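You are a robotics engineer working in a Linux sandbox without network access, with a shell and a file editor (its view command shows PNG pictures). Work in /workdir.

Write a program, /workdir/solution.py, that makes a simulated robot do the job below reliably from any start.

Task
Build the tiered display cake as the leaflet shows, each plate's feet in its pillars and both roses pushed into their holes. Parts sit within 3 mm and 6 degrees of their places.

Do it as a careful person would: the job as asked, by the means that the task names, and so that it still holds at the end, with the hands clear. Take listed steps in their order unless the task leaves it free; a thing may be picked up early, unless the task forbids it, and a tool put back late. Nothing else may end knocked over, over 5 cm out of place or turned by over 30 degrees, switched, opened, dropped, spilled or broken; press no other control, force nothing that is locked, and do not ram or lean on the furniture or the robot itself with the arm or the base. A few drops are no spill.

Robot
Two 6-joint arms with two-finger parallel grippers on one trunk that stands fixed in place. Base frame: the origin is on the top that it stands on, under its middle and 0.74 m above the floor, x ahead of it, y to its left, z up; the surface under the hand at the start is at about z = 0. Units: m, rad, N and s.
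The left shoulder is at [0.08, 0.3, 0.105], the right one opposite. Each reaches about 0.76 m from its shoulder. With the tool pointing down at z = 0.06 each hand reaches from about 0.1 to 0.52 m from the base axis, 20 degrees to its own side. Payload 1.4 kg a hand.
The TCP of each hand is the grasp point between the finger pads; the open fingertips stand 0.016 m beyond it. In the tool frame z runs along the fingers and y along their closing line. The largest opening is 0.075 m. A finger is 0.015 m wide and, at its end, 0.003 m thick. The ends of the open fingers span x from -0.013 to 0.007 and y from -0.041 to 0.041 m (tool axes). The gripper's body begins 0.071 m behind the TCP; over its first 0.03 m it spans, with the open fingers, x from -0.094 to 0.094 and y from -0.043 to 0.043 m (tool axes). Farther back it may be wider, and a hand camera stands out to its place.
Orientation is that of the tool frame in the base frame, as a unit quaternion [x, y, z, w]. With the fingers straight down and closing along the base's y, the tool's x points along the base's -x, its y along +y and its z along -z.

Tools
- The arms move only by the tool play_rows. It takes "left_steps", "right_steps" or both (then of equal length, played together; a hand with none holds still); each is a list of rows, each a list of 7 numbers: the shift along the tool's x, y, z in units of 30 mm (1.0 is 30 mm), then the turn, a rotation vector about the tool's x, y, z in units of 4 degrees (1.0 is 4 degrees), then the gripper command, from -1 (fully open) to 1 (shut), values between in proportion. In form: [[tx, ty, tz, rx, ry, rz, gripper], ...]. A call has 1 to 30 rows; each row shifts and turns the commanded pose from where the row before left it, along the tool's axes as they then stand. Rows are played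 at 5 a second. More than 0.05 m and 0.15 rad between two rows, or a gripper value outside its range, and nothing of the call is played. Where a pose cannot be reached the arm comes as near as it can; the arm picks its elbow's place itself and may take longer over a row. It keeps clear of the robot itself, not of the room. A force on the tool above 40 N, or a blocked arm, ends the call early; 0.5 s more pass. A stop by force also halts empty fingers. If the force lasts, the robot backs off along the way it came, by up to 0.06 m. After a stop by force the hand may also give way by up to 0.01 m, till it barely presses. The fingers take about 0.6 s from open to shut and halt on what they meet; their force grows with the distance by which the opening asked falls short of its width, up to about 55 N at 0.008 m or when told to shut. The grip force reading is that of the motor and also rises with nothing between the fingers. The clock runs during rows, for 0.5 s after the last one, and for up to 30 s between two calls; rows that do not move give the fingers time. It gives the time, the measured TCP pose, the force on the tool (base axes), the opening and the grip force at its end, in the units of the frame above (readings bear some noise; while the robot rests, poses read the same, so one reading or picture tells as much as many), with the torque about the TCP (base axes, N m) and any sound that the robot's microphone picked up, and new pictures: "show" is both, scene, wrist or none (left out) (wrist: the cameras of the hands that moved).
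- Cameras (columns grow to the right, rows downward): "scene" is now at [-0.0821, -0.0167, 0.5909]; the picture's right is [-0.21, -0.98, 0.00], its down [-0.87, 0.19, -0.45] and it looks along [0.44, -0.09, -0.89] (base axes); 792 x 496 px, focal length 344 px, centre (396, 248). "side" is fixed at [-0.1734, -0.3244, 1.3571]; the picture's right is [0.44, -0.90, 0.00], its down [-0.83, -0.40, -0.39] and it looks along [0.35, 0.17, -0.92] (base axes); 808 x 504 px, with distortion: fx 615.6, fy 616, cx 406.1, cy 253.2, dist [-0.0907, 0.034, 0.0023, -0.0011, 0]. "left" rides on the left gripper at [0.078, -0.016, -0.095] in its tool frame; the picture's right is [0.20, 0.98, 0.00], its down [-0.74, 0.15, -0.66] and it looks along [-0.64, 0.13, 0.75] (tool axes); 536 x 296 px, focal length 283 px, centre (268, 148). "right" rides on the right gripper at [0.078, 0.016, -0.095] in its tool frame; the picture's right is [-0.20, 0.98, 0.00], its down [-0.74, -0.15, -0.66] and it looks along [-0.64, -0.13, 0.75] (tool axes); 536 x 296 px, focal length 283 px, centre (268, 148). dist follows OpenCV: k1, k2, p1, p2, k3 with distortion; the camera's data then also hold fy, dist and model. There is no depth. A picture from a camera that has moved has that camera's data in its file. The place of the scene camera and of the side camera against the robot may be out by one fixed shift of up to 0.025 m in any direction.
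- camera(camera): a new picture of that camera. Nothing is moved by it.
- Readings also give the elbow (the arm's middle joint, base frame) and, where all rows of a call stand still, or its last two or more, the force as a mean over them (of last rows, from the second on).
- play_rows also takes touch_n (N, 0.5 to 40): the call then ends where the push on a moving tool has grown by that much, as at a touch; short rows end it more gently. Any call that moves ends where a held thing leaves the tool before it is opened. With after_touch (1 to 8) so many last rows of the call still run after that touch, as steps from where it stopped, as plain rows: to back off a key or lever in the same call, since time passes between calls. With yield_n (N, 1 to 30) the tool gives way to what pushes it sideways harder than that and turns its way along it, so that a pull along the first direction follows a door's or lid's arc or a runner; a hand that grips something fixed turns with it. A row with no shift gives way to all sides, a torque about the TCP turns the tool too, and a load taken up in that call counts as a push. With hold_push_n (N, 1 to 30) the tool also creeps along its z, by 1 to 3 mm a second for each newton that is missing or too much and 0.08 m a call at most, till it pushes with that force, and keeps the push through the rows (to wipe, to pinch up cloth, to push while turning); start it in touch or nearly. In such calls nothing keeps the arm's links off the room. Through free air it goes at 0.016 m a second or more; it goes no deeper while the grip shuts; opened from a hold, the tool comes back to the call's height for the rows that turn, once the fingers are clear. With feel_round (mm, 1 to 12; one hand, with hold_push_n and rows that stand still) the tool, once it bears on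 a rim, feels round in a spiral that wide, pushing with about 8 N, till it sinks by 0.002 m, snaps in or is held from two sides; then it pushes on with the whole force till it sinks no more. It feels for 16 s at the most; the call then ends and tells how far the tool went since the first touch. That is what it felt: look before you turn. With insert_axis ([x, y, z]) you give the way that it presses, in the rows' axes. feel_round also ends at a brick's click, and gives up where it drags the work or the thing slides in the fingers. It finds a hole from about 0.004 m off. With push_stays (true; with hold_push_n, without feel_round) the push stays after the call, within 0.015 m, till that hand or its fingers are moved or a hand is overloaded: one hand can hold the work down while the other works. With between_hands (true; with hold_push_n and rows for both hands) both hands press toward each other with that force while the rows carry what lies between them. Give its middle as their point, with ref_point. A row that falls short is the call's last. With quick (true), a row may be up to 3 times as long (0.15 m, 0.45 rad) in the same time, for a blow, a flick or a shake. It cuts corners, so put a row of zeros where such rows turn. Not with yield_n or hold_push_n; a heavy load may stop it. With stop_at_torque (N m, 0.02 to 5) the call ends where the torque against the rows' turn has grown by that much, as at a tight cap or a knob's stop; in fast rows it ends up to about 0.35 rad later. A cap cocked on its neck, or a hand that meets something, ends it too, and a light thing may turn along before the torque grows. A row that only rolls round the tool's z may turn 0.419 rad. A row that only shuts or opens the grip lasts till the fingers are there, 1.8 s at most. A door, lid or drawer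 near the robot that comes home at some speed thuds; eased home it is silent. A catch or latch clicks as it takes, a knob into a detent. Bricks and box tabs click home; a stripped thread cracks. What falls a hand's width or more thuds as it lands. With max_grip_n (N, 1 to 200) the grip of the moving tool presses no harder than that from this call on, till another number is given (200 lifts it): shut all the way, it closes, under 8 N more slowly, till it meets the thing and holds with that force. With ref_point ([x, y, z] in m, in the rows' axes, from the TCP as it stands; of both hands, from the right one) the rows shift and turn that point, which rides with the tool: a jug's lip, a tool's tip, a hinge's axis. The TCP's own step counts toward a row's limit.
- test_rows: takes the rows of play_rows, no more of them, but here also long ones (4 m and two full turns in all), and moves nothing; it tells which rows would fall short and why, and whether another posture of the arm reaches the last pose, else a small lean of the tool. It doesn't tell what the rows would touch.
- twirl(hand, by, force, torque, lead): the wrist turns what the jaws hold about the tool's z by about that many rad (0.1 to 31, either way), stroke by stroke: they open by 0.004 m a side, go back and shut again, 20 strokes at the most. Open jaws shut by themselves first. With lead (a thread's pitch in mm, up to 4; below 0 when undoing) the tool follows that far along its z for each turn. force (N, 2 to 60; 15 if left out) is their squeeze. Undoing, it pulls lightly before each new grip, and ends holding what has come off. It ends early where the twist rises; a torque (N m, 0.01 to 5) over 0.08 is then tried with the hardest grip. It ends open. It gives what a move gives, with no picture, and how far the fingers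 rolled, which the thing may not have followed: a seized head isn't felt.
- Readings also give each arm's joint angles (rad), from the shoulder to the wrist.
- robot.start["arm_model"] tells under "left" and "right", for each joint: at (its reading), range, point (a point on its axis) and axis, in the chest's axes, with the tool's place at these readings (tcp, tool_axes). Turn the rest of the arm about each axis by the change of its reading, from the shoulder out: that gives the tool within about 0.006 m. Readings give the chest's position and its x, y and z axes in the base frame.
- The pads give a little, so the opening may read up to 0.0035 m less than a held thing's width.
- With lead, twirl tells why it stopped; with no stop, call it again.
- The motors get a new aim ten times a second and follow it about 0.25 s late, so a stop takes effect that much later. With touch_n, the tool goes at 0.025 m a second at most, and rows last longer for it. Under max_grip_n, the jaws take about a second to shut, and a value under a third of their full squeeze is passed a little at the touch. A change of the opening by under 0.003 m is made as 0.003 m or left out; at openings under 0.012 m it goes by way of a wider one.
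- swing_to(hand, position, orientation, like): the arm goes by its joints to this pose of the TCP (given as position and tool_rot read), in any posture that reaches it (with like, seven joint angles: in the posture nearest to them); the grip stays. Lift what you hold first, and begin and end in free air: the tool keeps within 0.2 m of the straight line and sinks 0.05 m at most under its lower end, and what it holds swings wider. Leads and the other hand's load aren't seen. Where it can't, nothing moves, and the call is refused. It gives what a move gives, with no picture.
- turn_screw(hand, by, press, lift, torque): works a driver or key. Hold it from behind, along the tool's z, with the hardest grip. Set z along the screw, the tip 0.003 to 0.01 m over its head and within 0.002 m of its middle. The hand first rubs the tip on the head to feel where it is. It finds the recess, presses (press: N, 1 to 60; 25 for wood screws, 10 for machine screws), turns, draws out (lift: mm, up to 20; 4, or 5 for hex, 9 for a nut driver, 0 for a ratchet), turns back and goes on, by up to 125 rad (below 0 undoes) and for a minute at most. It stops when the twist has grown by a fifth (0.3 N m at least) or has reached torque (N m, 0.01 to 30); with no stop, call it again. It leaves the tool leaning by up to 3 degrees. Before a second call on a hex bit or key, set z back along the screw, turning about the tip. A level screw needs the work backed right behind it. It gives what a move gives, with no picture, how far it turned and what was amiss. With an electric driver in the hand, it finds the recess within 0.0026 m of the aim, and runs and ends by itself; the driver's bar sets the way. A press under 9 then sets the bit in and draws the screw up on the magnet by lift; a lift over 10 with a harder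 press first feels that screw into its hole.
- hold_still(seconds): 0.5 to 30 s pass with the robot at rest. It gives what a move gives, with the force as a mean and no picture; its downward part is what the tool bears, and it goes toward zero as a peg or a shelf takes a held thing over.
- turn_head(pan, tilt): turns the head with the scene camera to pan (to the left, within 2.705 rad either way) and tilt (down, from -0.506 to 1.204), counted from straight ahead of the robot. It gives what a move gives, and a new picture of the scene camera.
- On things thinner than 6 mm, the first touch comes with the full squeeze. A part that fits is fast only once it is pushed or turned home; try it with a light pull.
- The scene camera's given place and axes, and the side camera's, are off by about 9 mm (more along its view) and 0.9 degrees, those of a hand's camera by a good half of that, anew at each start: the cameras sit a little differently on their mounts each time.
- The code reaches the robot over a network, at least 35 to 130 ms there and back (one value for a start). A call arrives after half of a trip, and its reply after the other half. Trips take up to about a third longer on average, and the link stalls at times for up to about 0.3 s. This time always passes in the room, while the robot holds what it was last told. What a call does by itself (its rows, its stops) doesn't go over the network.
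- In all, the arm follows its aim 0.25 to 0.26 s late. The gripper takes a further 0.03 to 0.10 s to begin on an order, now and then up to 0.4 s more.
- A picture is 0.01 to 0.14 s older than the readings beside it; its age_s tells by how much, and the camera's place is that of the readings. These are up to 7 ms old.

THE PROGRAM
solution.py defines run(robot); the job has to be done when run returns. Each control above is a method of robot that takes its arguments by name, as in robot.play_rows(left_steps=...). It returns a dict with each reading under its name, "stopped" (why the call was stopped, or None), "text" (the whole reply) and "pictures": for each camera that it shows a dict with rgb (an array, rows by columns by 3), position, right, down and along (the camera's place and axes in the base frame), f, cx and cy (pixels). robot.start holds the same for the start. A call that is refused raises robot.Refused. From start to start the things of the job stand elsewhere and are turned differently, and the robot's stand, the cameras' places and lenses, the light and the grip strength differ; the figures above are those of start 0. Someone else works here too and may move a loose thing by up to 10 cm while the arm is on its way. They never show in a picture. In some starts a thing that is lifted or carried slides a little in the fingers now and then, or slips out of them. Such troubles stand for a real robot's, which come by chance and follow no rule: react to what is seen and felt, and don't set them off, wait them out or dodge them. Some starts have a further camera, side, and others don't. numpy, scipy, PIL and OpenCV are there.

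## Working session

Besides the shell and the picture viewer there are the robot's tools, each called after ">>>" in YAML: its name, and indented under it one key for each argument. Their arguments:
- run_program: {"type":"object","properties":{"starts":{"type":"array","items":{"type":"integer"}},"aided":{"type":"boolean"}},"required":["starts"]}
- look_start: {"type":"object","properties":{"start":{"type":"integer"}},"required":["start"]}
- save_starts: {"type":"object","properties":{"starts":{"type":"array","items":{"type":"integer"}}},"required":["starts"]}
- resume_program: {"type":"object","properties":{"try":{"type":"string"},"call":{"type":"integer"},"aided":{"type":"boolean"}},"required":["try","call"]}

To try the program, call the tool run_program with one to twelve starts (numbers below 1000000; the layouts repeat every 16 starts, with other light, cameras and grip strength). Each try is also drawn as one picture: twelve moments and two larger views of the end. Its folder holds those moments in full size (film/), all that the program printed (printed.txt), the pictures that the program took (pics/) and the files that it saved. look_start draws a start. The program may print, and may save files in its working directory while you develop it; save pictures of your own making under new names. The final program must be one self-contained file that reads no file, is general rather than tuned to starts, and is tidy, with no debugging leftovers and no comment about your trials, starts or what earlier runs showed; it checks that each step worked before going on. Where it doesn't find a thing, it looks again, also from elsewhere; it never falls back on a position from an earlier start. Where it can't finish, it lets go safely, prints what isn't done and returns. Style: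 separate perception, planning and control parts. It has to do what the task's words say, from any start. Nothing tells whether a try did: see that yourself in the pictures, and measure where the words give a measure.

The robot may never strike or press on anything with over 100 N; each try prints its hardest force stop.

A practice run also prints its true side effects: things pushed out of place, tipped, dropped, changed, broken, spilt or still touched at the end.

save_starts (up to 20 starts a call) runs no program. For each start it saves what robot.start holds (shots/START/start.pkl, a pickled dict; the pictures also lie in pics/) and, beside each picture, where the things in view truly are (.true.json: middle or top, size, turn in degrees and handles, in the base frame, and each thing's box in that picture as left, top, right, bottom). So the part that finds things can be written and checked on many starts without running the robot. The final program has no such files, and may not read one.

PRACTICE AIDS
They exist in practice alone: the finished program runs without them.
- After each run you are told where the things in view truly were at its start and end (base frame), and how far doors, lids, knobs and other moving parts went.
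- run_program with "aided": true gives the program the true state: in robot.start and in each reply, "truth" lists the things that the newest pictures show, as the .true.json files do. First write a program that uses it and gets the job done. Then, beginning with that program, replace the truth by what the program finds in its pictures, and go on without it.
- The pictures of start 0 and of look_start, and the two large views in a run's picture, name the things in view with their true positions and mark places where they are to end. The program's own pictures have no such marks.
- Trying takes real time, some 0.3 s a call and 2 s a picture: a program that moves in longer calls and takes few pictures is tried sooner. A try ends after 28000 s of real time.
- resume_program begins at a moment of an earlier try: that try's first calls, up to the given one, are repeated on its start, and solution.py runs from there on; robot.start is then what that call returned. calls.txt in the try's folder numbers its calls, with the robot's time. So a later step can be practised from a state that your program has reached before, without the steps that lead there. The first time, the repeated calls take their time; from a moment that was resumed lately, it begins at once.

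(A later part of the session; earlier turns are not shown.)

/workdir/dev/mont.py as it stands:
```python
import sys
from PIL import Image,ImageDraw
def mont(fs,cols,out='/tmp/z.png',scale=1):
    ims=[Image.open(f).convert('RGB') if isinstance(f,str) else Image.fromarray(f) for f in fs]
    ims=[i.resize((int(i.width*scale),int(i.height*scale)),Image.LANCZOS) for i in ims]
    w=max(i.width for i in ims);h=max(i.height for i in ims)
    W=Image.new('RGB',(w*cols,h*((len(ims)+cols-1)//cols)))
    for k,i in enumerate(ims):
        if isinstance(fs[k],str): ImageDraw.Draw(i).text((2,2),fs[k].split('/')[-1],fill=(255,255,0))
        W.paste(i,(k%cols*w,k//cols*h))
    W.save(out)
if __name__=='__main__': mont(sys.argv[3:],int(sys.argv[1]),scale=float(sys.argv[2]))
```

```bash
cd /workdir && cat src/g_plan.py
```

```text
@dataclass(frozen=True, eq=False)
class Hold:
    """A way to hold a part, at any azimuth round its axis."""
    tool: np.ndarray    # the tool's pose in the part's frame
    back: np.ndarray    # the way by which the open hand leaves, in tool axes
    dislike: float = 0.0
    can_seat: bool = True


def grip_width(shape):
    return 4 * MM if shape in STANDS else 2 * shape.radius


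def held_width(load):
    """The opening of the fingers round a load."""
    return load.shape.top - load.shape.bottom if end_to_end(load) else grip_width(load.shape)


def axis_holds(height, pad, leans, dislike=0.0, can_seat=True):
    """Holds across a small part's axis. At lean 0 the fingers point down along it."""
    return [Hold(pose(turn(1, np.pi - lean * DEG), UP * height) @ shift(-MM * np.array(pad)),
                 -0.035 * UP, dislike, can_seat)
            for lean in leans]


def rim_holds(shape):
    """Holds on a plate's rim, with the fingers as far in as the cake allows."""
    holds, bearings = [], DEG * np.array([-60, -45, -30, 0, 30, 60, 75, 90])
    for bearing, flip, pitch in zip(*grid(bearings, [1, -1], DEG * np.array([0, 3, 6]))):
        inward = np.array([np.sin(bearing), 0, np.cos(bearing)])
        centres = np.arange(0.03, 0.1, 0.2 * MM)[:, None] * inward
        clear = ((distances(centres[:, ::2], ArmModel.FINGER[:, :2]) - ArmModel.FINGER[:, 2]).min(1)
                 > shape.profile[3, 0] + 2 * MM)
        plate = pose(turn(0, -flip * pitch)) @ pose(turn(0, -flip * np.pi / 2), centres[clear][0]) @ shift(-2 * MM * UP)
        holds.append(Hold(inverse(plate), -0.028 * inward, 400 * pitch ** 2 + 1.5 * (-0.6 < bearing < 1.1)))
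    return holds


def holds_for(shape):
    if shape in STANDS:
        return rim_holds(shape)
    leans = np.arange(-170, 181, 10)
    if shape is ROSE:
        return axis_holds(12 * MM, (-1, 0, 4), leans) + axis_holds(12 * MM, (0, 0, 9), leans, 0.7)
    depth, across = 17.5 - shape.radius / MM, leans[np.abs(np.sin(leans * DEG)) > 0.7]
    return (axis_holds(shape.top - 5 * MM, (0, 0, max(7, depth)), leans)
            + axis_holds((shape.top - 4 * MM) / 2, (-2, 0, depth), across, 0.5)
            + axis_holds(2 * MM, (-1, 0, depth), across, 1.5, can_seat=False)
            + [Hold(pose(turn(0, side * np.pi / 2), shape.middle) @ shift(-MM * np.array([aside, 0, depth])),
                    -0.035 * UP, 2 + abs(aside) / 4, can_seat=False) for side in (1, -1) for aside in (-4, 0, 4)])


@dataclass
class Move:
    """A planned pose of a hand, reached along a straight line from a posture a little way off."""
    cost: float
    hand: str
    tool: np.ndarray
    away: np.ndarray
    opening: float = WIDEST
    offer: np.ndarray = None    # in a handover, the pose of the hand that gives

    def before(self, share=1.0):
        return shift(share * self.away) @ self.tool


def cheapest(moves):
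    return min((move for move in moves if move and move.cost < 1e3), key=lambda move: move.cost, default=None)


def cramp(room):
    """A cost for having only this share of the gap that is wanted."""
    return np.where(room > -0.2, 4 * (1 - np.minimum(room, 1)) ** 2 + 10 * ramp(room, 0.3, -0.2), np.inf)


def stretch(model, q):
    """A cost for postures near the arm's limits. It grows each time that one like them proves blocked."""
    slack, blocked = model.slack(q), sum(ramp(norm(q - posture), 0.25, 0.0) for posture in model.shunned)
    return np.where(slack > 0.04, 2 * ramp(slack, 0.2, 0.04) + 4 * ramp(slack, 0.08, 0.04) + 6 * blocked, np.inf)


def touchiness(model, q):
    """A cost for postures in which a slight turn of the tool takes the wrist to its limits."""
    return 3 * ramp(model.slack(q) * np.cos(np.nan_to_num(q[..., 4])), 0.12, 0.03)


def strain(space, tools, away, shares=(0.0, 0.25, 0.5, 1.0)):
    """A cost for working at each tool pose and on the line away from it: 0 if roomy, infinite if impossible."""
    q = np.array([space.model.solve(shift(share * away) @ tools) for share in shares])
    cost = stretch(space.model, q).max(0)
    room = np.ones(cost.shape)
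    for postures in q:
        hopeful = np.isfinite(cost + cramp(room))
        room[hopeful] = np.minimum(room[hopeful], space.room(postures[hopeful]))
    return cost + cramp(room)


STIFFNESS = np.array([80.0, 80.0, 80.0, 10.0, 10.0, 10.0])


def yielding(model, q, point, force):
    """How far the soft joints give way when the tool exerts a force at a point."""
    return model.torques(q, point, force) / STIFFNESS


def other_hand(hand):
    return HANDS[1 - HANDS.index(hand)]


class Delivery:
    """Works out how a part gets to its seat: which hand takes it how, and whether it changes hands."""

    # What it costs to change hands, and to seat a tier facing another way than it did.
    HANDOVER, QUARTER_TURN = 4.0, 1.0

    def __init__(self, shape, seat, space_for):
        """space_for(hand, width, load) gives what a hand has to keep clear of."""
        self.shape, self.seat, self.space_for = shape, seat, space_for
        self.is_tier, self.width, self.holds = shape in STANDS, grip_width(shape), holds_for(shape)
        self.symmetries = pose(turn(2, np.arange(0, 360, 90 if self.is_tier else 10) * DEG))
        azimuths = pose(turn(2, np.arange(0, 360, 2 if self.is_tier else 10) * DEG))
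        self.grasps = np.array([azimuths @ hold.tool for hold in self.holds])
        self.backs = np.array([[hold.back] * len(azimuths) for hold in self.holds])
        self.dislikes = np.array([[hold.dislike] for hold in self.holds])
        self.direct, self.turned = {}, self.QUARTER_TURN * self.is_tier
        for hand in HANDS:
            cost = self.seating_costs(hand, seat @ self.grasps)
            cost[[not hold.can_seat for hold in self.holds]] = np.inf
            any_way = np.tile(cost.reshape(len(cost), len(self.symmetries), -1).min(1), len(self.symmetries))
            self.direct[hand] = np.minimum(cost, any_way + self.turned)

    def seating_costs(self, hand, tools):
        space = self.space_for(hand, released_width(Thing(self.shape, np.eye(4))))
        across = ramp(space.model.side * tools[..., 1, 2], -0.5, 0.6) * (0 if self.is_tier else 1.5)
        cost = strain(space, tools, 0.035 * UP) + across
        if self.is_tier:
            outward = unit((tools[..., :3, 3] - self.seat[:3, 3]) * [1, 1, 0])
            cost = np.maximum(cost, strain(space, tools, 0.032 * outward, (1.0,)))
        if self.shape is ROSE:
            q = np.nan_to_num(space.model.solve(tools))
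            pushing = yielding(space.model, q, self.seat[:3, 3], -20 * UP)
            cost += 10 * norm(pushing) + 3 * ramp(space.model.slack(q + pushing), 0.05, -0.05)
        return cost

    def prospects(self, hand, surcharge=0.0):
        """For each grasp by a hand, what the rest of the way to the seat would cost."""
        passed_on = min(self.direct[other_hand(hand)].min(), self.HANDOVER + self.direct[hand].min())
        return self.dislikes + np.minimum(self.direct[hand], passed_on + self.HANDOVER + surcharge)

    def seating(self, hand, load):
        """The best way round to bring the part, held as it is, down into its seat."""
        tools = self.seat @ self.symmetries @ inverse(load.frame)
        cost = self.seating_costs(hand, tools) + self.turned * (np.arange(len(tools)) > 0)
        return cheapest([Move(cost.min(), hand, tools[cost.argmin()], 0.035 * UP)])

    def onward(self, hand, load):
        """The next move for a part in a hand: into the seat, or over to the other hand."""
        direct = self.seating(hand, load)
        if direct and direct.cost < self.HANDOVER + 2 + self.direct[other_hand(hand)].min():
            return direct
        return cheapest([direct, self.handover(hand, load)])

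    def picking(self, part):
        """The best grasp on the part where it lies, with the rest of its way in mind."""
        frame = part.frame if self.is_tier else axis_frame(part.axis, part.frame[:3, 3])
        tools, options = frame @ self.grasps, []
        fingers, askew = tools[..., :3, 2], np.abs(tools[..., 2, 1])
        if self.is_tier:
            back, slant = (tools[..., :3, :3] @ self.backs[..., None])[..., 0], np.zeros(askew.shape)
            manners = [(22 * MM, back, 0.0), (14 * MM, back, 1.0)]
        else:
            slant = np.where((fingers[..., 2] < -0.2) & (askew < 0.36), 5 * askew + 1 + fingers[..., 2], np.inf)
            upward = 0.04 * unit(UP - fingers)
            manners = [(16 * MM, upward, 0.0), (7 * MM, upward, 1.5), (11 * MM, -0.04 * fingers, 1.0),
                       (11 * MM, upward * UP, 1.0)]
        widths = np.array([held_width(Thing(self.shape, inverse(hold.tool))) for hold in self.holds])
        for hand in HANDS:
            for spare, away, penalty in manners:
                cost, openings = slant + penalty, np.minimum(widths + spare, WIDEST)
                for opening in set(openings):
                    sound = np.isfinite(slant) & (openings == opening)[:, None]
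                    cost[sound] += strain(self.space_for(hand, opening), tools[sound], away[sound])
                total = cost + self.prospects(hand)
                options += [(total[h, a],
                             Move(cost[h, a] + self.holds[h].dislike, hand, tools[h, a], away[h, a], openings[h]))
                            for h, a in enumerate(total.argmin(1))]
        chosen = None
        for hoped, move in sorted(options, key=lambda option: option[0])[:12]:
            if hoped > (chosen.cost - 1 if chosen else 1e3):
                break
            onward = self.onward(move.hand, between_pads(Thing(self.shape, inverse(move.tool) @ frame)))
            if onward:
                chosen = cheapest([chosen, replace(move, cost=move.cost + onward.cost)])
        return chosen

    def second_grasps(self, giver, taker, load, opening, count=40):
        """The grasps that best leave room for the hand that already holds the part, and their costs."""
        hand_parts = giver.group > 3
        radii, wanted = giver.radii[hand_parts], np.where(giver.group[hand_parts] == 5, 2.5 * MM, 10 * MM)

        def spheres(model, width):
            return np.concatenate([model.links[-1][:, :3], model.finger_centres(width)])

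        def room_between(one, other):
            return ((distances(one, other) - radii - radii[:, None]) / (wanted + wanted[:, None])).min()

        tools = (load.frame @ self.grasps).reshape(-1, 4, 4)
        cost = self.prospects(HANDS[taker.side < 0], 3.0).ravel() + 3 * ramp(tools[:, 2, 2], -0.3, 0.5)
        hopeful = np.argsort(cost + np.random.default_rng(0).random(len(cost)))[:2500]
        tools, backs, room = tools[hopeful], self.backs.reshape(-1, 3)[hopeful], np.ones(len(hopeful))
        held = held_width(load)
        for given, taken, share in ((held, opening, 0.4), (held, opening, 0),
                                    (held, self.width, 0), (released_width(load), self.width, 0)):
            giving, taking = spheres(giver, given), apply(tools @ shift(share * backs), spheres(taker, taken))
            room = np.minimum(room, [room_between(centres, giving) for centres in taking])
        cost = self.HANDOVER + cost[hopeful] + cramp(2 * room - 1)
        best_ones = np.argsort(cost + np.random.default_rng(1).random(len(cost)))[:count]
        return tools[best_ones], backs[best_ones], cost[best_ones]

    def handover(self, hand, load):
        """Where a hand best offers the part, and how the other hand takes it there."""
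        opening = self.width + (22 if self.is_tier else 14) * MM
        giving, taking = self.space_for(hand, held_width(load), load), self.space_for(other_hand(hand), opening)
        grasps, backs, grasp_costs = self.second_grasps(giving.model, taking.model, load, opening)
        random, count = np.random.default_rng(0), 12000
        places = random.uniform([0.17, -0.3, 0.1], [0.45, 0.2, 0.33], (count, 3))
        turns = (turn(2, random.uniform(-np.pi, np.pi, count))
                 if self.is_tier else Rotation.random(count, random).as_matrix())
        offers = pose(turns, places) @ inverse(load.frame)
        over_cake = ramp(norm((places - self.seat[:3, 3])[:, :2]), 0.17 + self.shape.radius, 0.1)
        cost = stretch(giving.model, giving.model.solve(offers)) + 5 * (places[:, 2] - 0.1) + 1.5 * over_cake
        offers, cost = offers[np.isfinite(cost)], cost[np.isfinite(cost)]
        reaching = np.transpose([stretch(taking.model, taking.model.solve(offers @ grasp)) for grasp in grasps])
        cost = cost[:, None] + grasp_costs + reaching
        o, g = np.unravel_index(np.argsort(cost, axis=None)[:min(600, np.isfinite(cost).sum())], cost.shape)
        offers, tools, cost = offers[o], offers[o] @ grasps[g], cost[o, g]
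        away = (tools[:, :3, :3] @ backs[g, :, None])[..., 0]
        cost += touchiness(taking.model, taking.model.solve(tools)) * self.is_tier
        cost += (strain(taking, tools, away, (0, 1.3))
                 + strain(giving, offers, offers[:, :3, :3] @ leaving(load), (0, 1.3)))
        moves = []
        for n in np.argsort(cost)[:min(30, np.isfinite(cost).sum())]:
            a, b = (space.model.spheres(space.model.solve(tool[n]), opening)
                    for space, tool in ((giving, offers), (taking, tools)))
            radii, arm_parts = giving.model.radii, giving.model.group < 4
            apart = (distances(a, b) - radii - radii[:, None])[arm_parts | arm_parts[:, None]].min()
            moves.append(Move(cost[n] + cramp(apart / 0.02 - 0.7), other_hand(hand),
                              tools[n], away[n], opening, offers[n]))
        return cheapest(moves)


def setting_down(space, hand):
    """The best way to lay the small part that a hand holds on a free piece of the table."""
    spots = area_spots(0.06)
    room = np.min([thing.shape.distance(thing.local(spots + 0.01 * UP)) for thing in space.things], 0)
    remote = 5 * norm(spots - [0.25, 0, 0]) + 10 * ramp(room, 0.075, 0.04)
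    spots = spots[np.argsort(remote)[:8]]
    resting = np.array(list(resting_poses(space.load.shape, np.zeros(3), (30, 54, 90, 130))))
    spun = resting[::2, None] @ pose(turn(2, np.arange(0, 360, 30) * DEG)) @ inverse(space.load.frame)
    tools = (shift(spots)[:, None] @ spun[spun[..., 2, 2] < -0.2]).reshape(-1, 4, 4)
    steepness = np.abs((tools @ space.load.frame)[:, 2, 2])
    cost = (strain(Space(space.model, space.things, None, space.width + 10 * MM), tools, 0.04 * UP)
            + tools[:, 2, 2] + 3 * steepness)
    return cheapest([Move(cost.min(), hand, tools[cost.argmin()], 0.04 * UP)])


def seated_pose(part, seat):
    """The pose in the seat that takes the least turning of the part."""
    if part.shape in STANDS:
        return nearest_turn(seat, part.frame)
    tilt = np.arccos(np.clip(part.axis @ seat[:3, 2], -1, 1))
    return pose(rot(tilt * unit(np.cross(part.axis, seat[:3, 2]))) @ part.frame[:3, :3], seat[:3, 3])


def as_planned(planned, part):
    change = gap(planned.frame, part.frame)
    return norm(change[:3]) < 6 * MM and norm(change[3:]) < 7 * DEG


def inspections(part):
    """Two pictures that tell a part's pose: target, ranges, elevations, points to see, worth of a low camera."""
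    shape = part.shape
    if shape in STANDS:
        return [(part.at(-0.01 * UP), (0.2, 0.24, 0.28), (25, 35, 45), part.at(ring(shape.radius, 0, np.arange(6))), 0),
                (part.at(-0.02 * UP), (0.15, 0.18, 0.22, 0.26),
                 (-5, 0, 5, 10, 17, 25), part.at(shape.feet - 7 * MM * UP), 6)]
    if shape is ROSE:
        sights = part.at(np.r_[[shape.bottom * UP] * 3, ring(11 * MM, 0, np.arange(6))])
        return [(part.at(-6 * MM * UP), (0.15, 0.18, 0.22, 0.27), (0, 6, 12, 22, 35), sights, 6 * part.axis[2])] * 2
    sights = part.at(ring(shape.radius, np.linspace(shape.bottom - 0.01, shape.top, 12), 2.4 * np.arange(12)))
    return [(part.at(-6 * MM * UP), (0.15, 0.18, 0.22, 0.27), (12, 22, 35), sights, 0)] * 2


def view_dislike(part, keep_low, earlier, tiers):
    """A cost for each direction from a part to a camera. Best is a view across its axis that is unlike the
    earlier ones, has the room's clutter and glare behind it, and does not show petals against a ribbon."""
    petals = part.at(ring(15 * MM, np.linspace(0, ROSE.top, 6), 2.4 * np.arange(6))) if part.shape is ROSE else []

    def dislike(outward):
        alike = sum((outward @ unit(view.eye - part.centre)) ** 2 for view in earlier)
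        end_on = (outward @ part.axis) ** 2 * (part.shape not in STANDS)
        masked = sum(backdrop(petal, -outward, tiers.values())[1] == RIBBON for petal in petals)
        return keep_low * outward[:, 2] + 3 * alike + 3 * end_on + 0.5 * masked + 2 * ramp(outward[:, 0], -0.4, 0.6)
    return dislike


def released_width(load):
    return min(held_width(load) + (26 if load.shape in STANDS else 8) * MM, WIDEST)


def leaving(load):
    """The way, in tool axes, by which an opened hand gets clear of what it held."""
    return -0.028 * unit(load.frame[:3, 3] * [1, 0, 1]) if load.shape in STANDS else -0.035 * UP
```

```bash
cd /workdir && cat src/i_scene.py
```

```text
# ======================================================================================
# The job
# ======================================================================================

class Bench:
    """Keeps track of what is where, by taking the cameras to where they see it."""

    SCAN = np.c_[tuple(grid([0.42, 0.17], [0.42, 0.2, -0.02, -0.24, -0.46], [0.0]))]

    def __init__(self, rig):
        self.rig = rig
        self.calibration = Calibration([arm.model for arm in rig.arms], [arm.read_pose for arm in rig.arms])
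        self.tiers, self.furniture = {}, {}
        self.loose, self.seated = [], []
        self.floor, self.head = 0.135, None
        self.unrest, self.random, self.futile = 0, np.random.default_rng(0), []

    @property
    def fixtures(self):
        return list(self.tiers.values()) + list(self.furniture.values()) + self.seated

    @property
    def things(self):
        return self.fixtures + self.loose

    def besides(self, *ignored):
        return [thing for thing in self.things if thing not in ignored]

    def forget(self, part):
        self.loose = [other for other in self.loose if other is not part]
        self.tiers.pop(part.shape, None)

    def remember(self, part, instead_of=None):
        self.forget(instead_of or part)
        if part.shape in TIER_NAMES:
            self.tiers[part.shape] = part
        else:
            self.loose.append(part)
        return part

    def build_in(self, part):
        if part.shape not in TIER_NAMES:
            self.forget(part)
            self.seated.append(part)

    # ---- Getting about ----

    def space(self, arm):
        other = self.rig.other(arm)
        return Space(arm.model, self.things, bulk_of(other.model, other.q, other.width, other.load),
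                     arm.width, arm.load, self.floor)

    def go(self, arm, q):
        """Takes an arm to a posture. The other arm makes way if it has to and can."""
        if not np.isfinite(q).all():
            raise Blocked(f"the {arm.hand} arm does not reach that far")
        other, pace = self.rig.other(arm), 0.012 if arm.weight else 0.03
        if other.load or not self.space(arm).crowded(q):
            with suppress(Blocked):
                return arm.travel(self.space(arm), q, pace)
        try:
            self.park(arm if other.load else other)
            return arm.travel(self.space(arm), q, pace)
        except Blocked:
            arm.model.shunned.append(q)
            raise

    def park(self, arm):
        if effort(arm.q, parked(arm.model)) > 0.05:
            arm.travel(self.space(arm), parked(arm.model))

    def park_both(self):
        for arm in self.rig.arms:
            self.park(arm)

    def look(self, arm=None):
        return self.rig.look(arm) if arm else self.rig.look().placed(self.head)

    def lookouts(self, arm, target, ranges, elevations, sights, dislike, others):
        """Postures from which an arm's camera sees a target, each with its cost and the share of sights hidden."""
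        other = self.rig.other(arm)
        beside = other.model, other.q if other.load else parked(other.model), other.width
        space = Space(arm.model, self.things,
                      bulk_of(*beside, other.load, (0, 0.035) if other.load else (0,)), floor=self.floor)
        postures, cameras = viewpoints(space, target, ranges, elevations, asides=(-22, 0, 22))
        outward = cameras[:, :3, 3] - target
        cost = (0.3 * effort(postures, arm.q) + 4 * norm(outward)
                + dislike(unit(outward)) + 0.3 * stretch(arm.model, postures)
                + 8 * (1 + (unit(outward) * cameras[:, :3, 2]).sum(1)))
        cost += self.unrest * unit(outward) @ unit(self.random.normal(size=3))
        cost += sum(3 * ramp(norm(cameras[:, :3, 3] - eye), 0.15, 0.03)
                    for spot, eye in self.futile if norm(spot - target) < 0.04)
        for n in np.argsort(cost)[:150]:
            bodies = Bulk([(arm.model, postures[n], WIDEST), beside])
            hidden = 1 - View(arm.first_picture, cameras[n], bodies).shows(sights, others).mean()
            if hidden < 0.7:
                yield cost[n] + 4 * hidden, arm, postures[n]
            if not hidden:
                break

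    def watch(self, target, ranges, elevations, sights=None, dislike=lambda outward: 0, ignored=()):
        """Takes a picture of a target with an empty hand, from the handiest place that has a clear sight of it."""
        sights, arms = target[None] if sights is None else sights, [arm for arm in self.rig.arms if not arm.load]
        for places in ((ranges, elevations), ((0.2, 0.26, 0.33, 0.4), (8, 20, 35, 50, 65))):
            choices = [choice for arm in arms
                       for choice in self.lookouts(arm, target, *places, sights, dislike, self.besides(*ignored))]
            if choices:
                _, arm, q = min(choices, key=lambda choice: choice[0])
                self.go(arm, q)
                arm.open()
                return self.look(arm)
        raise Blocked("no camera can get a sight of the place")

    def look_down(self, spot, ranges, ignored=None):
        sights = spot + ring(np.repeat([0, 0.025], [3, 6]), 0, np.arange(9))
        return self.watch(spot, ranges, (45, 58, 70), sights, lambda outward: -4 * outward[:, 2],
                          ignored or self.things)

    # ---- Getting to know the place ----

    def explore(self):
        """Finds the large things and calibrates both arms by them; begins anew if that goes wrong."""
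        for arm in self.rig.arms:
            arm.anchor()
        for self.unrest, pan in enumerate((0.0, 0.0, 0.5, -0.5)):
            self.calibration.reset()
            try:
                if self.unrest:
                    self.park_both()
                    self.rig.turn_head(pan)
                self.overview()
                self.calibration.mark(self.tiers[BOTTOM])
                self.park(self.rig.left)
                for arm in self.rig.arms:
                    self.park(self.rig.other(arm))
                    self.survey(arm, BOTTOM, 10, (0.2, 0.26, 0.32))
                self.find_tiers()
                note("calibrated", list(self.tiers.values()))  #D
                self.park_both()
                self.overview(self.tiers[BOTTOM])
                self.floor = 0.075
                return
            except self.rig.mishaps as setback:
                print(f"looking round: {setback}")
                note("SETBACK", setback, '' if isinstance(setback, Setback) else traceback.format_exc())  #D
        raise Setback("the tiers could not be found")

    def overview(self, cake=None):
        """Finds the bottom tier, the leaflet and the rack from the head, and the head's true pose by that tier."""
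        view = self.rig.look()
        seen = find_fixture(BOTTOM, view, QUARTER, unsure=0.012)
        if not seen or seen.score < 0.5:
            raise Setback("the bottom tier is not in sight")
        cake = cake or self.remember(replace(seen, frame=levelled(seen.frame, 0.0)))
        view.frame = self.head = cake.frame @ inverse(nearest_turn(seen.frame, cake.frame)) @ view.frame
        for shape, yaws, lean in ((LEAFLET, range(-30, 31, 6), LEAFLET_LEAN), (RACK, range(-90, 90, 10), 0)):
            found = find_fixture(shape, view, np.array(yaws) * DEG, lean=lean, others=[cake])
            if found and found.score > 0.4:
                self.furniture[shape] = found
        if RACK in self.furniture:
            self.furniture[BRACKETS[RACK]] = Thing(BRACKETS[RACK], self.furniture[RACK].frame)
        note("overview", seen, [t for t in self.furniture.values() if t.score])  #D

    def survey(self, arm, shape, count, ranges):
        """Calibrates an arm by pictures of a tier from many sides."""
        calibration, pictures, misfits = self.calibration, [], []
        postures, _ = viewpoints(self.space(arm), self.tiers[shape].at(UP * shape.top),
                                 ranges, (25, 40, 55, 70, 85), 0.04)
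        for q in varied(postures[arm.model.slack(postures) > 0.15], count, arm.q):
            with suppress(Blocked):
                self.go(arm, q)
            view, others = self.look(arm), self.besides(self.tiers[shape])
            pictures.append(view.colour)
            reach = 0.06 if len(calibration.sightings[arm.model]) < 3 else 0.02
            guess = slide(self.tiers[shape], view, reach, others)
            seen = fit(guess, [view], near(guess.frame, 0.02, 0.06), others, (12, 8, 5, 3, 2))
            if seen.score > 0.55:
                calibration.add(arm.model, arm.read_pose, arm.lag, view, seen)
                expected = view.placed(arm.model.mount).project(arm.model.fingertips(arm.width))
                tips = find_fingertips(pictures, expected) if len(pictures) > 4 else None
                if tips is not None:
                    calibration.tips[arm.model] = view, arm.width, tips
                misfits.append(calibration.solve())
                self.tiers.update(calibration.marks)
            note("cal", arm.hand, guess.score, seen.score, misfits[-1:], view=view, things=[seen])  #D
        if len(misfits) < count // 2 or misfits[-1] > 2.5:
            raise Setback(f"the {arm.hand} camera's pictures of the {TIER_NAMES[shape]} do not agree")

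    def find_tiers(self):
        """Looks for the two tiers on their stands: beside the bottom tier first, then all over the table."""
        self.tiers = {BOTTOM: self.tiers[BOTTOM]}
        self.furniture = {shape: thing for shape, thing in self.furniture.items() if shape in (RACK, LEAFLET)}
        for spot in [self.tiers[BOTTOM].centre + [0.06, -0.25, 0.03], *self.SCAN[::-1]]:
            missing = [shape for shape in STANDS if shape not in self.tiers]
            view = missing and self.look_down(spot, (0.3, 0.34))
            for shape in missing:
                yaws = QUARTER if shape is MIDDLE else [0.0]
                tier = find_fixture(shape, view, yaws, STAND_HEIGHT, others=self.fixtures)
                note("tier", tier, view=view, things=[tier])  #D
                if tier and tier.score > 0.5:
                    self.calibration.mark(self.remember(replace(tier, frame=levelled(tier.frame, STAND_HEIGHT))))
        if len(self.tiers) < 3:
            raise Setback("a tier is not in sight")
        for shape in STANDS:
            self.survey(self.rig.arms[int(self.tiers[shape].centre[1] < 0)], shape, 3, (0.19, 0.24))
        for shape in STANDS:
            self.furniture[STANDS[shape]] = Thing(STANDS[shape], self.tiers[shape].frame)
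            self.furniture[BRACKETS[shape]] = Thing(BRACKETS[shape], shift(self.tiers[shape].centre * [1, 1, 0]))

    # ---- Finding parts ----

    def take_stock(self, view, farthest, clues=CLUES):
        """Replaces what is known of the loose parts by what a view shows of them."""
        found = find_parts(view, self.fixtures, farthest, clues)
        note("stock", found, view=view, things=found, others=self.fixtures)  #D

        def outdated(part):
            in_sight = Outline(part, view, self.fixtures).share > 0.9 and norm(part.centre - view.eye) < farthest - 0.05
            return in_sight and (clues == CLUES_ON_CAKE[part.shape] or not self.on_a_tier(part)) or any(
                norm(part.centre - new.centre) < 0.02 and (new.shape is ROSE) == (part.shape is ROSE) for new in found)
        self.loose = [part for part in self.loose if not outdated(part)] + found
        return found

    def on_a_tier(self, part):
        return any(norm(tier.local(part.centre)[:2]) < tier.shape.radius + 0.01 for tier in self.tiers.values())

    def search(self, names, clues_on_cake=CLUES):
        """Looks over the table and the tiers, with the head and then with the hands, until these parts are known."""
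        def all_known():
            return not Counter(names) - Counter(part.name for part in self.loose)

        self.park_both()
        self.take_stock(self.look(), 1.0)
        places = [(tier.at(UP * tier.shape.top), (0.22, 0.26), clues_on_cake) for tier in self.tiers.values()]
        for spot, ranges, clues in [(spot, (0.3, 0.34, 0.4), CLUES) for spot in self.SCAN] + places:
            if all_known():
                break
            with suppress(Blocked):
                view = self.look_down(spot, ranges)
                self.take_stock(view, 0.5, clues)
                if not all_known():
                    self.futile.append((spot, view.eye))

    def look_again(self, part):
        """Replaces a loose part by what a view from above shows round its place; gives those parts and the view."""
        above = self.look_down(part.centre, (0.21, 0.25, 0.3), self.loose)
        self.forget(part)
        clues = CLUES_ON_CAKE[part.shape] if self.on_a_tier(part) else CLUES
        return self.take_stock(above, norm(above.eye - part.centre) + 0.13, clues), above

    def weed_out(self, spared):
        """Looks closely at the loose parts that were seen only faintly: a glint may have been taken for one."""
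        for part in [part for part in self.loose if part.score < 0.56 and part is not spared]:
            if part in self.loose:
                with suppress(Blocked):
                    self.look_again(part)

    def locate(self, name, passed_over=0):
        """A loose part of this name, freshly seen from above and from the side, and those views."""
        def room_round(part):
            return self.on_a_tier(part) + min(other.shape.distance(other.local(part.centre))
                                              for other in self.besides(part))

        known = sorted((part for part in self.loose if part.name == name), key=room_round, reverse=True)
        if not known:
            raise Setback("it is nowhere in sight")
        part = known[passed_over % len(known)]
        for _ in range(3):
            spot = part.centre
            found, above = self.look_again(part)
            found = [part for part in found if part.name == name]
            part = min(found, key=lambda part: norm(part.centre - spot), default=part)
            if found and norm(part.centre - spot) < 0.02:
                break
            self.futile.append((spot, above.eye))
        if not found:
            raise Setback("it is not where it was")
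        aside = self.watch(part.centre, (0.16, 0.2, 0.25), (30, 42, 55), part.at(part.shape.spheres[0]),
                           lambda outward: outward @ (3 * unit(above.eye - part.centre) + [0.7, 0, 0]), [part])
        views, pixel = [above.doubted(), aside.doubted()], above.project(part.centre)
        seen = best([explain_patch(views, pixel, [part.shape], self.besides(part),
                                   levels_under(above, pixel, self.fixtures)),
                     fit(part, views, resting_belief(part), self.besides(part))])
        note("located", part, seen, true_near(seen.centre), view=views, things=[seen], others=self.besides(part))  #D
        if seen.score < 0.35 or (seen.scores < 0.22).any():
            self.futile.append((part.centre, views[np.argmin(seen.scores)].eye))
            raise Setback("two pictures of it do not agree")
        return self.remember(replace(seen, name=name), part), views

    def locate_tier(self, rough):
        """A tier that is not yet built in, freshly seen, and the view of it. If it strayed, the head looks for it."""
        others = self.besides(self.tiers.get(rough.shape))
        for strayed in (False, True):
            if strayed:
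                self.park_both()
                rough = find_tier(rough, self.look(), others)
            view = self.look_down(rough.centre, (0.22, 0.26, 0.3))
            seen = find_tier(rough, view, others)
            if seen.score >= 0.5:
                self.remember(seen)
                self.take_stock(view, 0.4)
                return seen, [view]
            self.futile.append((rough.centre, view.eye))
        raise Setback("it is not where it was")

    def follow_cake(self):
        """Looks whether the bottom tier was shifted or turned, and if so moves all that is built on it along."""
        cake, rough = self.tiers[BOTTOM], find_fixture(BOTTOM, self.look(), [0.0])
        stack = [cake] + [thing for thing in self.besides(cake) if norm(cake.local(thing.centre)[:2]) < 0.09]
        rough = rough if rough and rough.score > 0.45 else cake
        view = self.look_down(rough.at(UP * BOTTOM.top), (0.27, 0.31))
        seen = fit(slide(rough, view, 0.01), [view], near(rough.frame, [0.01, 0.01, 1 * MM], 0.3 * DEG))
        motion = stack_motion(stack, seen.centre, view)
        change = gap(cake.frame, motion @ cake.frame)
        note("follow", rough, seen, change * ([1e3] * 3 + [57.3] * 3), view=view, things=[t.moved(motion) for t in stack])  #D
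        if seen.score > 0.4 and (norm(change[:3]) > 3 * MM or norm(change[3:]) > 2 * DEG):
            for thing in stack:
                thing.frame = motion @ thing.frame

    def anchored(self, view, tier):
        """The view with its camera's pose corrected by what it shows of a tier that is in place, or None."""
        others = self.besides(tier) + [arm.held for arm in self.rig.arms if arm.load]
        seen = fit(tier, [view], near(tier.frame, 1.5 * MM, 0.4 * DEG), others)
        note("anchor", seen.score, gap(tier.frame, seen.frame) * ([1e3] * 3 + [57.3] * 3))  #D
        return view.placed(tier.frame @ inverse(seen.frame) @ view.frame, 0.3 * MM) if seen.score > 0.4 else None
```

```bash
cd /workdir && ls runs | tail -40 && ls runs/052_start101 | head -40 && cat dev/lib.py | head -80
```

```text
046_start66
047_start74
047_start75
047_start76
047_start77
047_start78
047_start79
047_start80
047_start81
047_start82
047_start83
047_start84
047_start85
048_start74
048_start82
048_start83
049_start11
049_start5
049_start7
049_start74
050_start74
051_start86
051_start87
051_start88
051_start89
051_start90
051_start91
051_start92
051_start93
051_start94
051_start95
052_start100
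052_start101
052_start89
052_start92
052_start94
052_start96
052_start97
052_start98
052_start99
calls.txt
film
film.png
log.txt
pics
printed.txt
solution.py
state_0064.pkl
state_0119.pkl
state_0210.pkl
state_0247.pkl
state_0281.pkl
state_0322.pkl
state_0420.pkl
state_0464.pkl
state_0529.pkl
state_0573.pkl
state_0630.pkl
state_0663.pkl
trace.txt
views.pkl
import glob,pickle,sys,time,json
sys.path.insert(0,'/workdir/dev')
for _f in sorted(glob.glob('/workdir/src/*.py')): exec(compile(open(_f).read(),_f,'exec'))
np.set_printoptions(precision=3,suppress=True,linewidth=200)
from mont import mont
def draw(view,things,s=2,others=(),mask=False,crop=None):
    im=cv2.resize(view.rgb,None,fx=s,fy=s,interpolation=cv2.INTER_CUBIC)
    if mask:
        v,u=np.mgrid[0:view.size[1]:2,0:view.size[0]:2]; h=view.bulk.hides(view.eye,view.eye+view.rays(np.c_[u.ravel(),v.ravel()])*2).reshape(u.shape)
        for c in cv2.findContours(h.astype('uint8'),cv2.RETR_LIST,cv2.CHAIN_APPROX_SIMPLE)[0]: cv2.polylines(im,[c*2*s],True,(255,0,255))
    for t in things:
        o=Outline(t,view,[x for x in list(things)+list(others) if x is not t])
        if not len(o.points): continue
        m,p=o.measure(2)
        for px,q in zip(o.pixels,p*np.exp(-.5*m*m)): cv2.circle(im,tuple(np.rint(((px+.5)*s-.5)*16).astype(int)),12,(0,0,255) if q>.3 else (255,0,0),-1,cv2.LINE_AA,4)
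        cv2.putText(im,f'{t.name} {t.score:.2f}',tuple((view.project(t.centre)*s+[10,10]).astype(int)),0,.45,(0,255,255))
    if crop:
        c=(view.project(things[0].centre)*s); im=cv2.getRectSubPix(im,(crop*s,crop*s),tuple(map(float,np.rint(c)+.5)))
    return im
def picframe(p): return pose(Rotation.from_matrix(np.c_[p['right'],p['down'],p['along']]).as_matrix(),p['position'])
ARMS={h:ArmModel(h) for h in HANDS}
def logview(l,C=None):
    o=l['last']; v=View(l['pic'],picframe(l['pic']),None)
    A={h:ArmModel(h) for h in HANDS}
    if C is not None:
        A[l['cam']].base=C@inverse(v.frame)@A[l['cam']].base; v.frame=C
    v.bulk=Bulk([(A[h],A[h].joints(o[h+'_joint angles']),o[h+'_width']) for h in HANDS]); return v
def bundle(pairs,fixed={},pose_sig=(.01,.1),others=lambda t,v:()):
    """pairs: (thing, view). Solves dr,dz per circle. fixed: {(r,z):(fix_r,fix_z)}"""
    keys={};blocks=[]
    for t,v in pairs:
        o=Outline(t,v,others(t,v)); 
        if len(o.points)<12: continue
        m,p=o.measure(3); P=apply(inverse(t.frame),o.points); sh=t.shape
        d=np.abs(norm(P[:,None,:2]-sh.origins[:,:2])-sh.start)+np.abs(P[:,None,2]-sh.origins[:,2]); c=d.argmin(1); ok=d.min(1)<1e-6
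        loc=(o.points-v.eye)@v.frame[:3,:3]; sl=v.focal*np.c_[o.normals,-(o.normals*loc[:,:2]).sum(1)/loc[:,2]]/loc[:,2:]@v.frame[:3,:3].T
        A=np.c_[sl,np.cross(o.points-t.frame[:3,3],sl)]; B=np.zeros((len(A),80)); sl=sl@t.frame[:3,:3]
        for i in np.where(ok)[0]:
            og=sh.origins[c[i]]; k=(round(sh.start[c[i]]*1e3,1),round(og[2]*1e3,1)); j=keys.setdefault(k,len(keys))
            B[i,2+2*j]=sl[i]@unit((P[i]-og)*[1,1,0])*MM; B[i,3+2*j]=sl[i,2]*MM; B[i,int(og[2]<0)]=sl[i]@(np.sign(og)*[1,1,0])*MM
        blocks.append((A[ok],B[ok],m[ok],p[ok]))
    left=[b[2] for b in blocks]
    for sc in (2,1,.7,.7):
        H=np.eye(80)*.05; g=np.zeros(80)
        for k,f in fixed.items():
            for a in (0,1):
                if f[a] and k in keys: H[2+2*keys[k]+a,2+2*keys[k]+a]=1e9
        S=[]
        for (A,B,m,p),l in zip(blocks,left):
            w=p/(1+(l/sc)**2); Ai=np.linalg.inv(A.T@(w[:,None]*A)+np.diag(np.repeat(1/np.array(pose_sig)**2,3))); AB=A.T@(w[:,None]*B)
            H+=B.T@(w[:,None]*B)-AB.T@Ai@AB; g+=B.T@(w*m)-AB.T@Ai@A.T@(w*m); S.append((w,Ai))
        x=np.linalg.solve(H,g); left=[m-B@x-A@Ai@A.T@(w*(m-B@x)) for (A,B,m,p),(w,Ai) in zip(blocks,S)]
    sd=np.sqrt(np.diag(np.linalg.inv(H))); Ball=np.concatenate([b[1] for b in blocks]); l=np.concatenate(left); p=np.concatenate([b[3] for b in blocks])
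    print('views',len(blocks),'holes %+.2f±%.2f feet %+.2f±%.2f'%(x[0],sd[0],x[1],sd[1]))
    for k,j in sorted(keys.items(),key=lambda a:a[0][::-1]):
        s=Ball[:,2+2*j]!=0; print('  (%5.1f,%5.1f) -> r %.2f±%.2f z %.2f±%.2f  n %d plain %.2f med %.2f'%(*k,k[0]+x[2+2*j],sd[2+2*j],k[1]+x[3+2*j],sd[3+2*j],s.sum(),p[s].mean(),np.median(abs(l[s]))))
def truth_of(s):
    T=[]
    for f in glob.glob(f'/workdir/shots/{s%16}/pics/*.true.json'):
        for t in json.load(open(f))['things']:
            if not any(t['centre']==u['centre'] for u in T): T.append(t)
    return T
SH={k:v for k,v in list(globals().items()) if isinstance(v,Shape)}|{'S0':STANDS[MIDDLE],'S1':STANDS[TOP],'B0':BRACKETS[MIDDLE],'B1':BRACKETS[TOP],'B2':BRACKETS[RACK]}
def note(*a,**k): pass
def true_near(p): return ''
def rundir(r): return sorted(glob.glob(f'/workdir/runs/*{r}'))[-1]
def records(r):
    d=rundir(r); out={}
    with open(d+'/views.pkl','rb') as f:
        while True:
            try: x=pickle.load(f); x['dir']=d; out[x['n']]=x
            except EOFError: return out
def unpack(L): return [Thing(SH[k],f,n,s) for k,f,n,s in L if k]
def recview(x):
    b=Bulk.__new__(Bulk); b.__dict__.update(x['bulk'])
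    if 'png' in x: rgb=cv2.imdecode(x['png'],1)
    else:
        calls=[int(l.split()[0]) for l in open(x['dir']+'/calls.txt') if 'camera' in l]
        files=sorted([f for f in glob.glob(x['dir']+'/pics/*.png') if '/000_' not in f],key=lambda f:int(f.split('/')[-1].split('_')[0]))
        rgb=cv2.imread(files[calls.index(x['call'])])[...,::-1].copy()
```

```bash
cd /workdir && cat dev/build.py && ls dev && ls /tmp/*.py | head -60
```

```text
import glob,sys,re
src=''.join(open(f).read() for f in sorted(glob.glob('/workdir/src/*.py')))
if sys.argv[1:]==['final']:
    src=''.join(l for l in src.splitlines(True) if not l.rstrip().endswith('#D')).replace('\n         bench.','\n        bench.')
else:
    src+=open('/workdir/dev/dbg.py').read()+''.join(open(f).read() if f.endswith('.py') else '\nSTATE=%r\n'%__import__('base64').b64encode(open(f,'rb').read()) for f in sys.argv[1:])+'''
_run=run
def run(robot):
    t=time.process_time()
    try: _run(Counted(robot))
    except Exception: note(traceback.format_exc()); print(traceback.format_exc()[-600:])
    note('cpu',time.process_time()-t,'rss',__import__('resource').getrusage(0).ru_maxrss>>10)
'''
compile(src,'solution.py','exec'); open('/workdir/solution.py','w').write(src); print(len(src.splitlines()),'lines')
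base.py
build.py
cal1.py
cal2.py
cal3.py
cal4.py
cal5.py
cal6.py
dbg.py
dry.py
ed.py
final_A.py
final_B.py
final_C.py
hack_askew.py
hack_drop.py
hack_ghost.py
hack_nopitch.py
hack_oracle.py
hack_pitch.py
heldset.py
kin.py
l.sh
lib.py
mont.py
names.py
p1.py
p2.py
p3.py
p4.py
plantest.py
rigat.py
s.sh
show.py
src_036
src_A
src_B
src_C
src_prewrap
stack.py
wrap.py
x1.py
x2.py
x3.py
x4.py
x5.py
x6.py
x7.py
x8.py
/tmp/a.py
/tmp/b.py
/tmp/c1.py
/tmp/c2.py
/tmp/cmp.py
/tmp/collect.py
/tmp/e.py
/tmp/e1.py
/tmp/e10.py
/tmp/e11.py
/tmp/e12.py
/tmp/e2.py
/tmp/e3.py
/tmp/e4.py
/tmp/e5.py
/tmp/e6.py
/tmp/e7.py
/tmp/e8.py
/tmp/e9.py
/tmp/ev.py
/tmp/foot.py
/tmp/g.py
/tmp/gh.py
/tmp/l.py
/tmp/leaf.py
/tmp/mem.py
/tmp/near.py
/tmp/o1.py
/tmp/o2.py
/tmp/old.py
/tmp/or.py
/tmp/p.py
/tmp/pt2.py
/tmp/r.py
/tmp/r1.py
/tmp/r2.py
/tmp/r3.py
/tmp/r4.py
/tmp/replay.py
/tmp/side.py
/tmp/slips.py
/tmp/spin.py
/tmp/t.py
/tmp/t1.py
/tmp/t10.py
/tmp/t2.py
/tmp/t3.py
/tmp/t4.py
/tmp/t5.py
/tmp/t6.py
/tmp/t7.py
/tmp/t74.py
/tmp/t74b.py
/tmp/t74c.py
/tmp/t8.py
/tmp/t9.py
```

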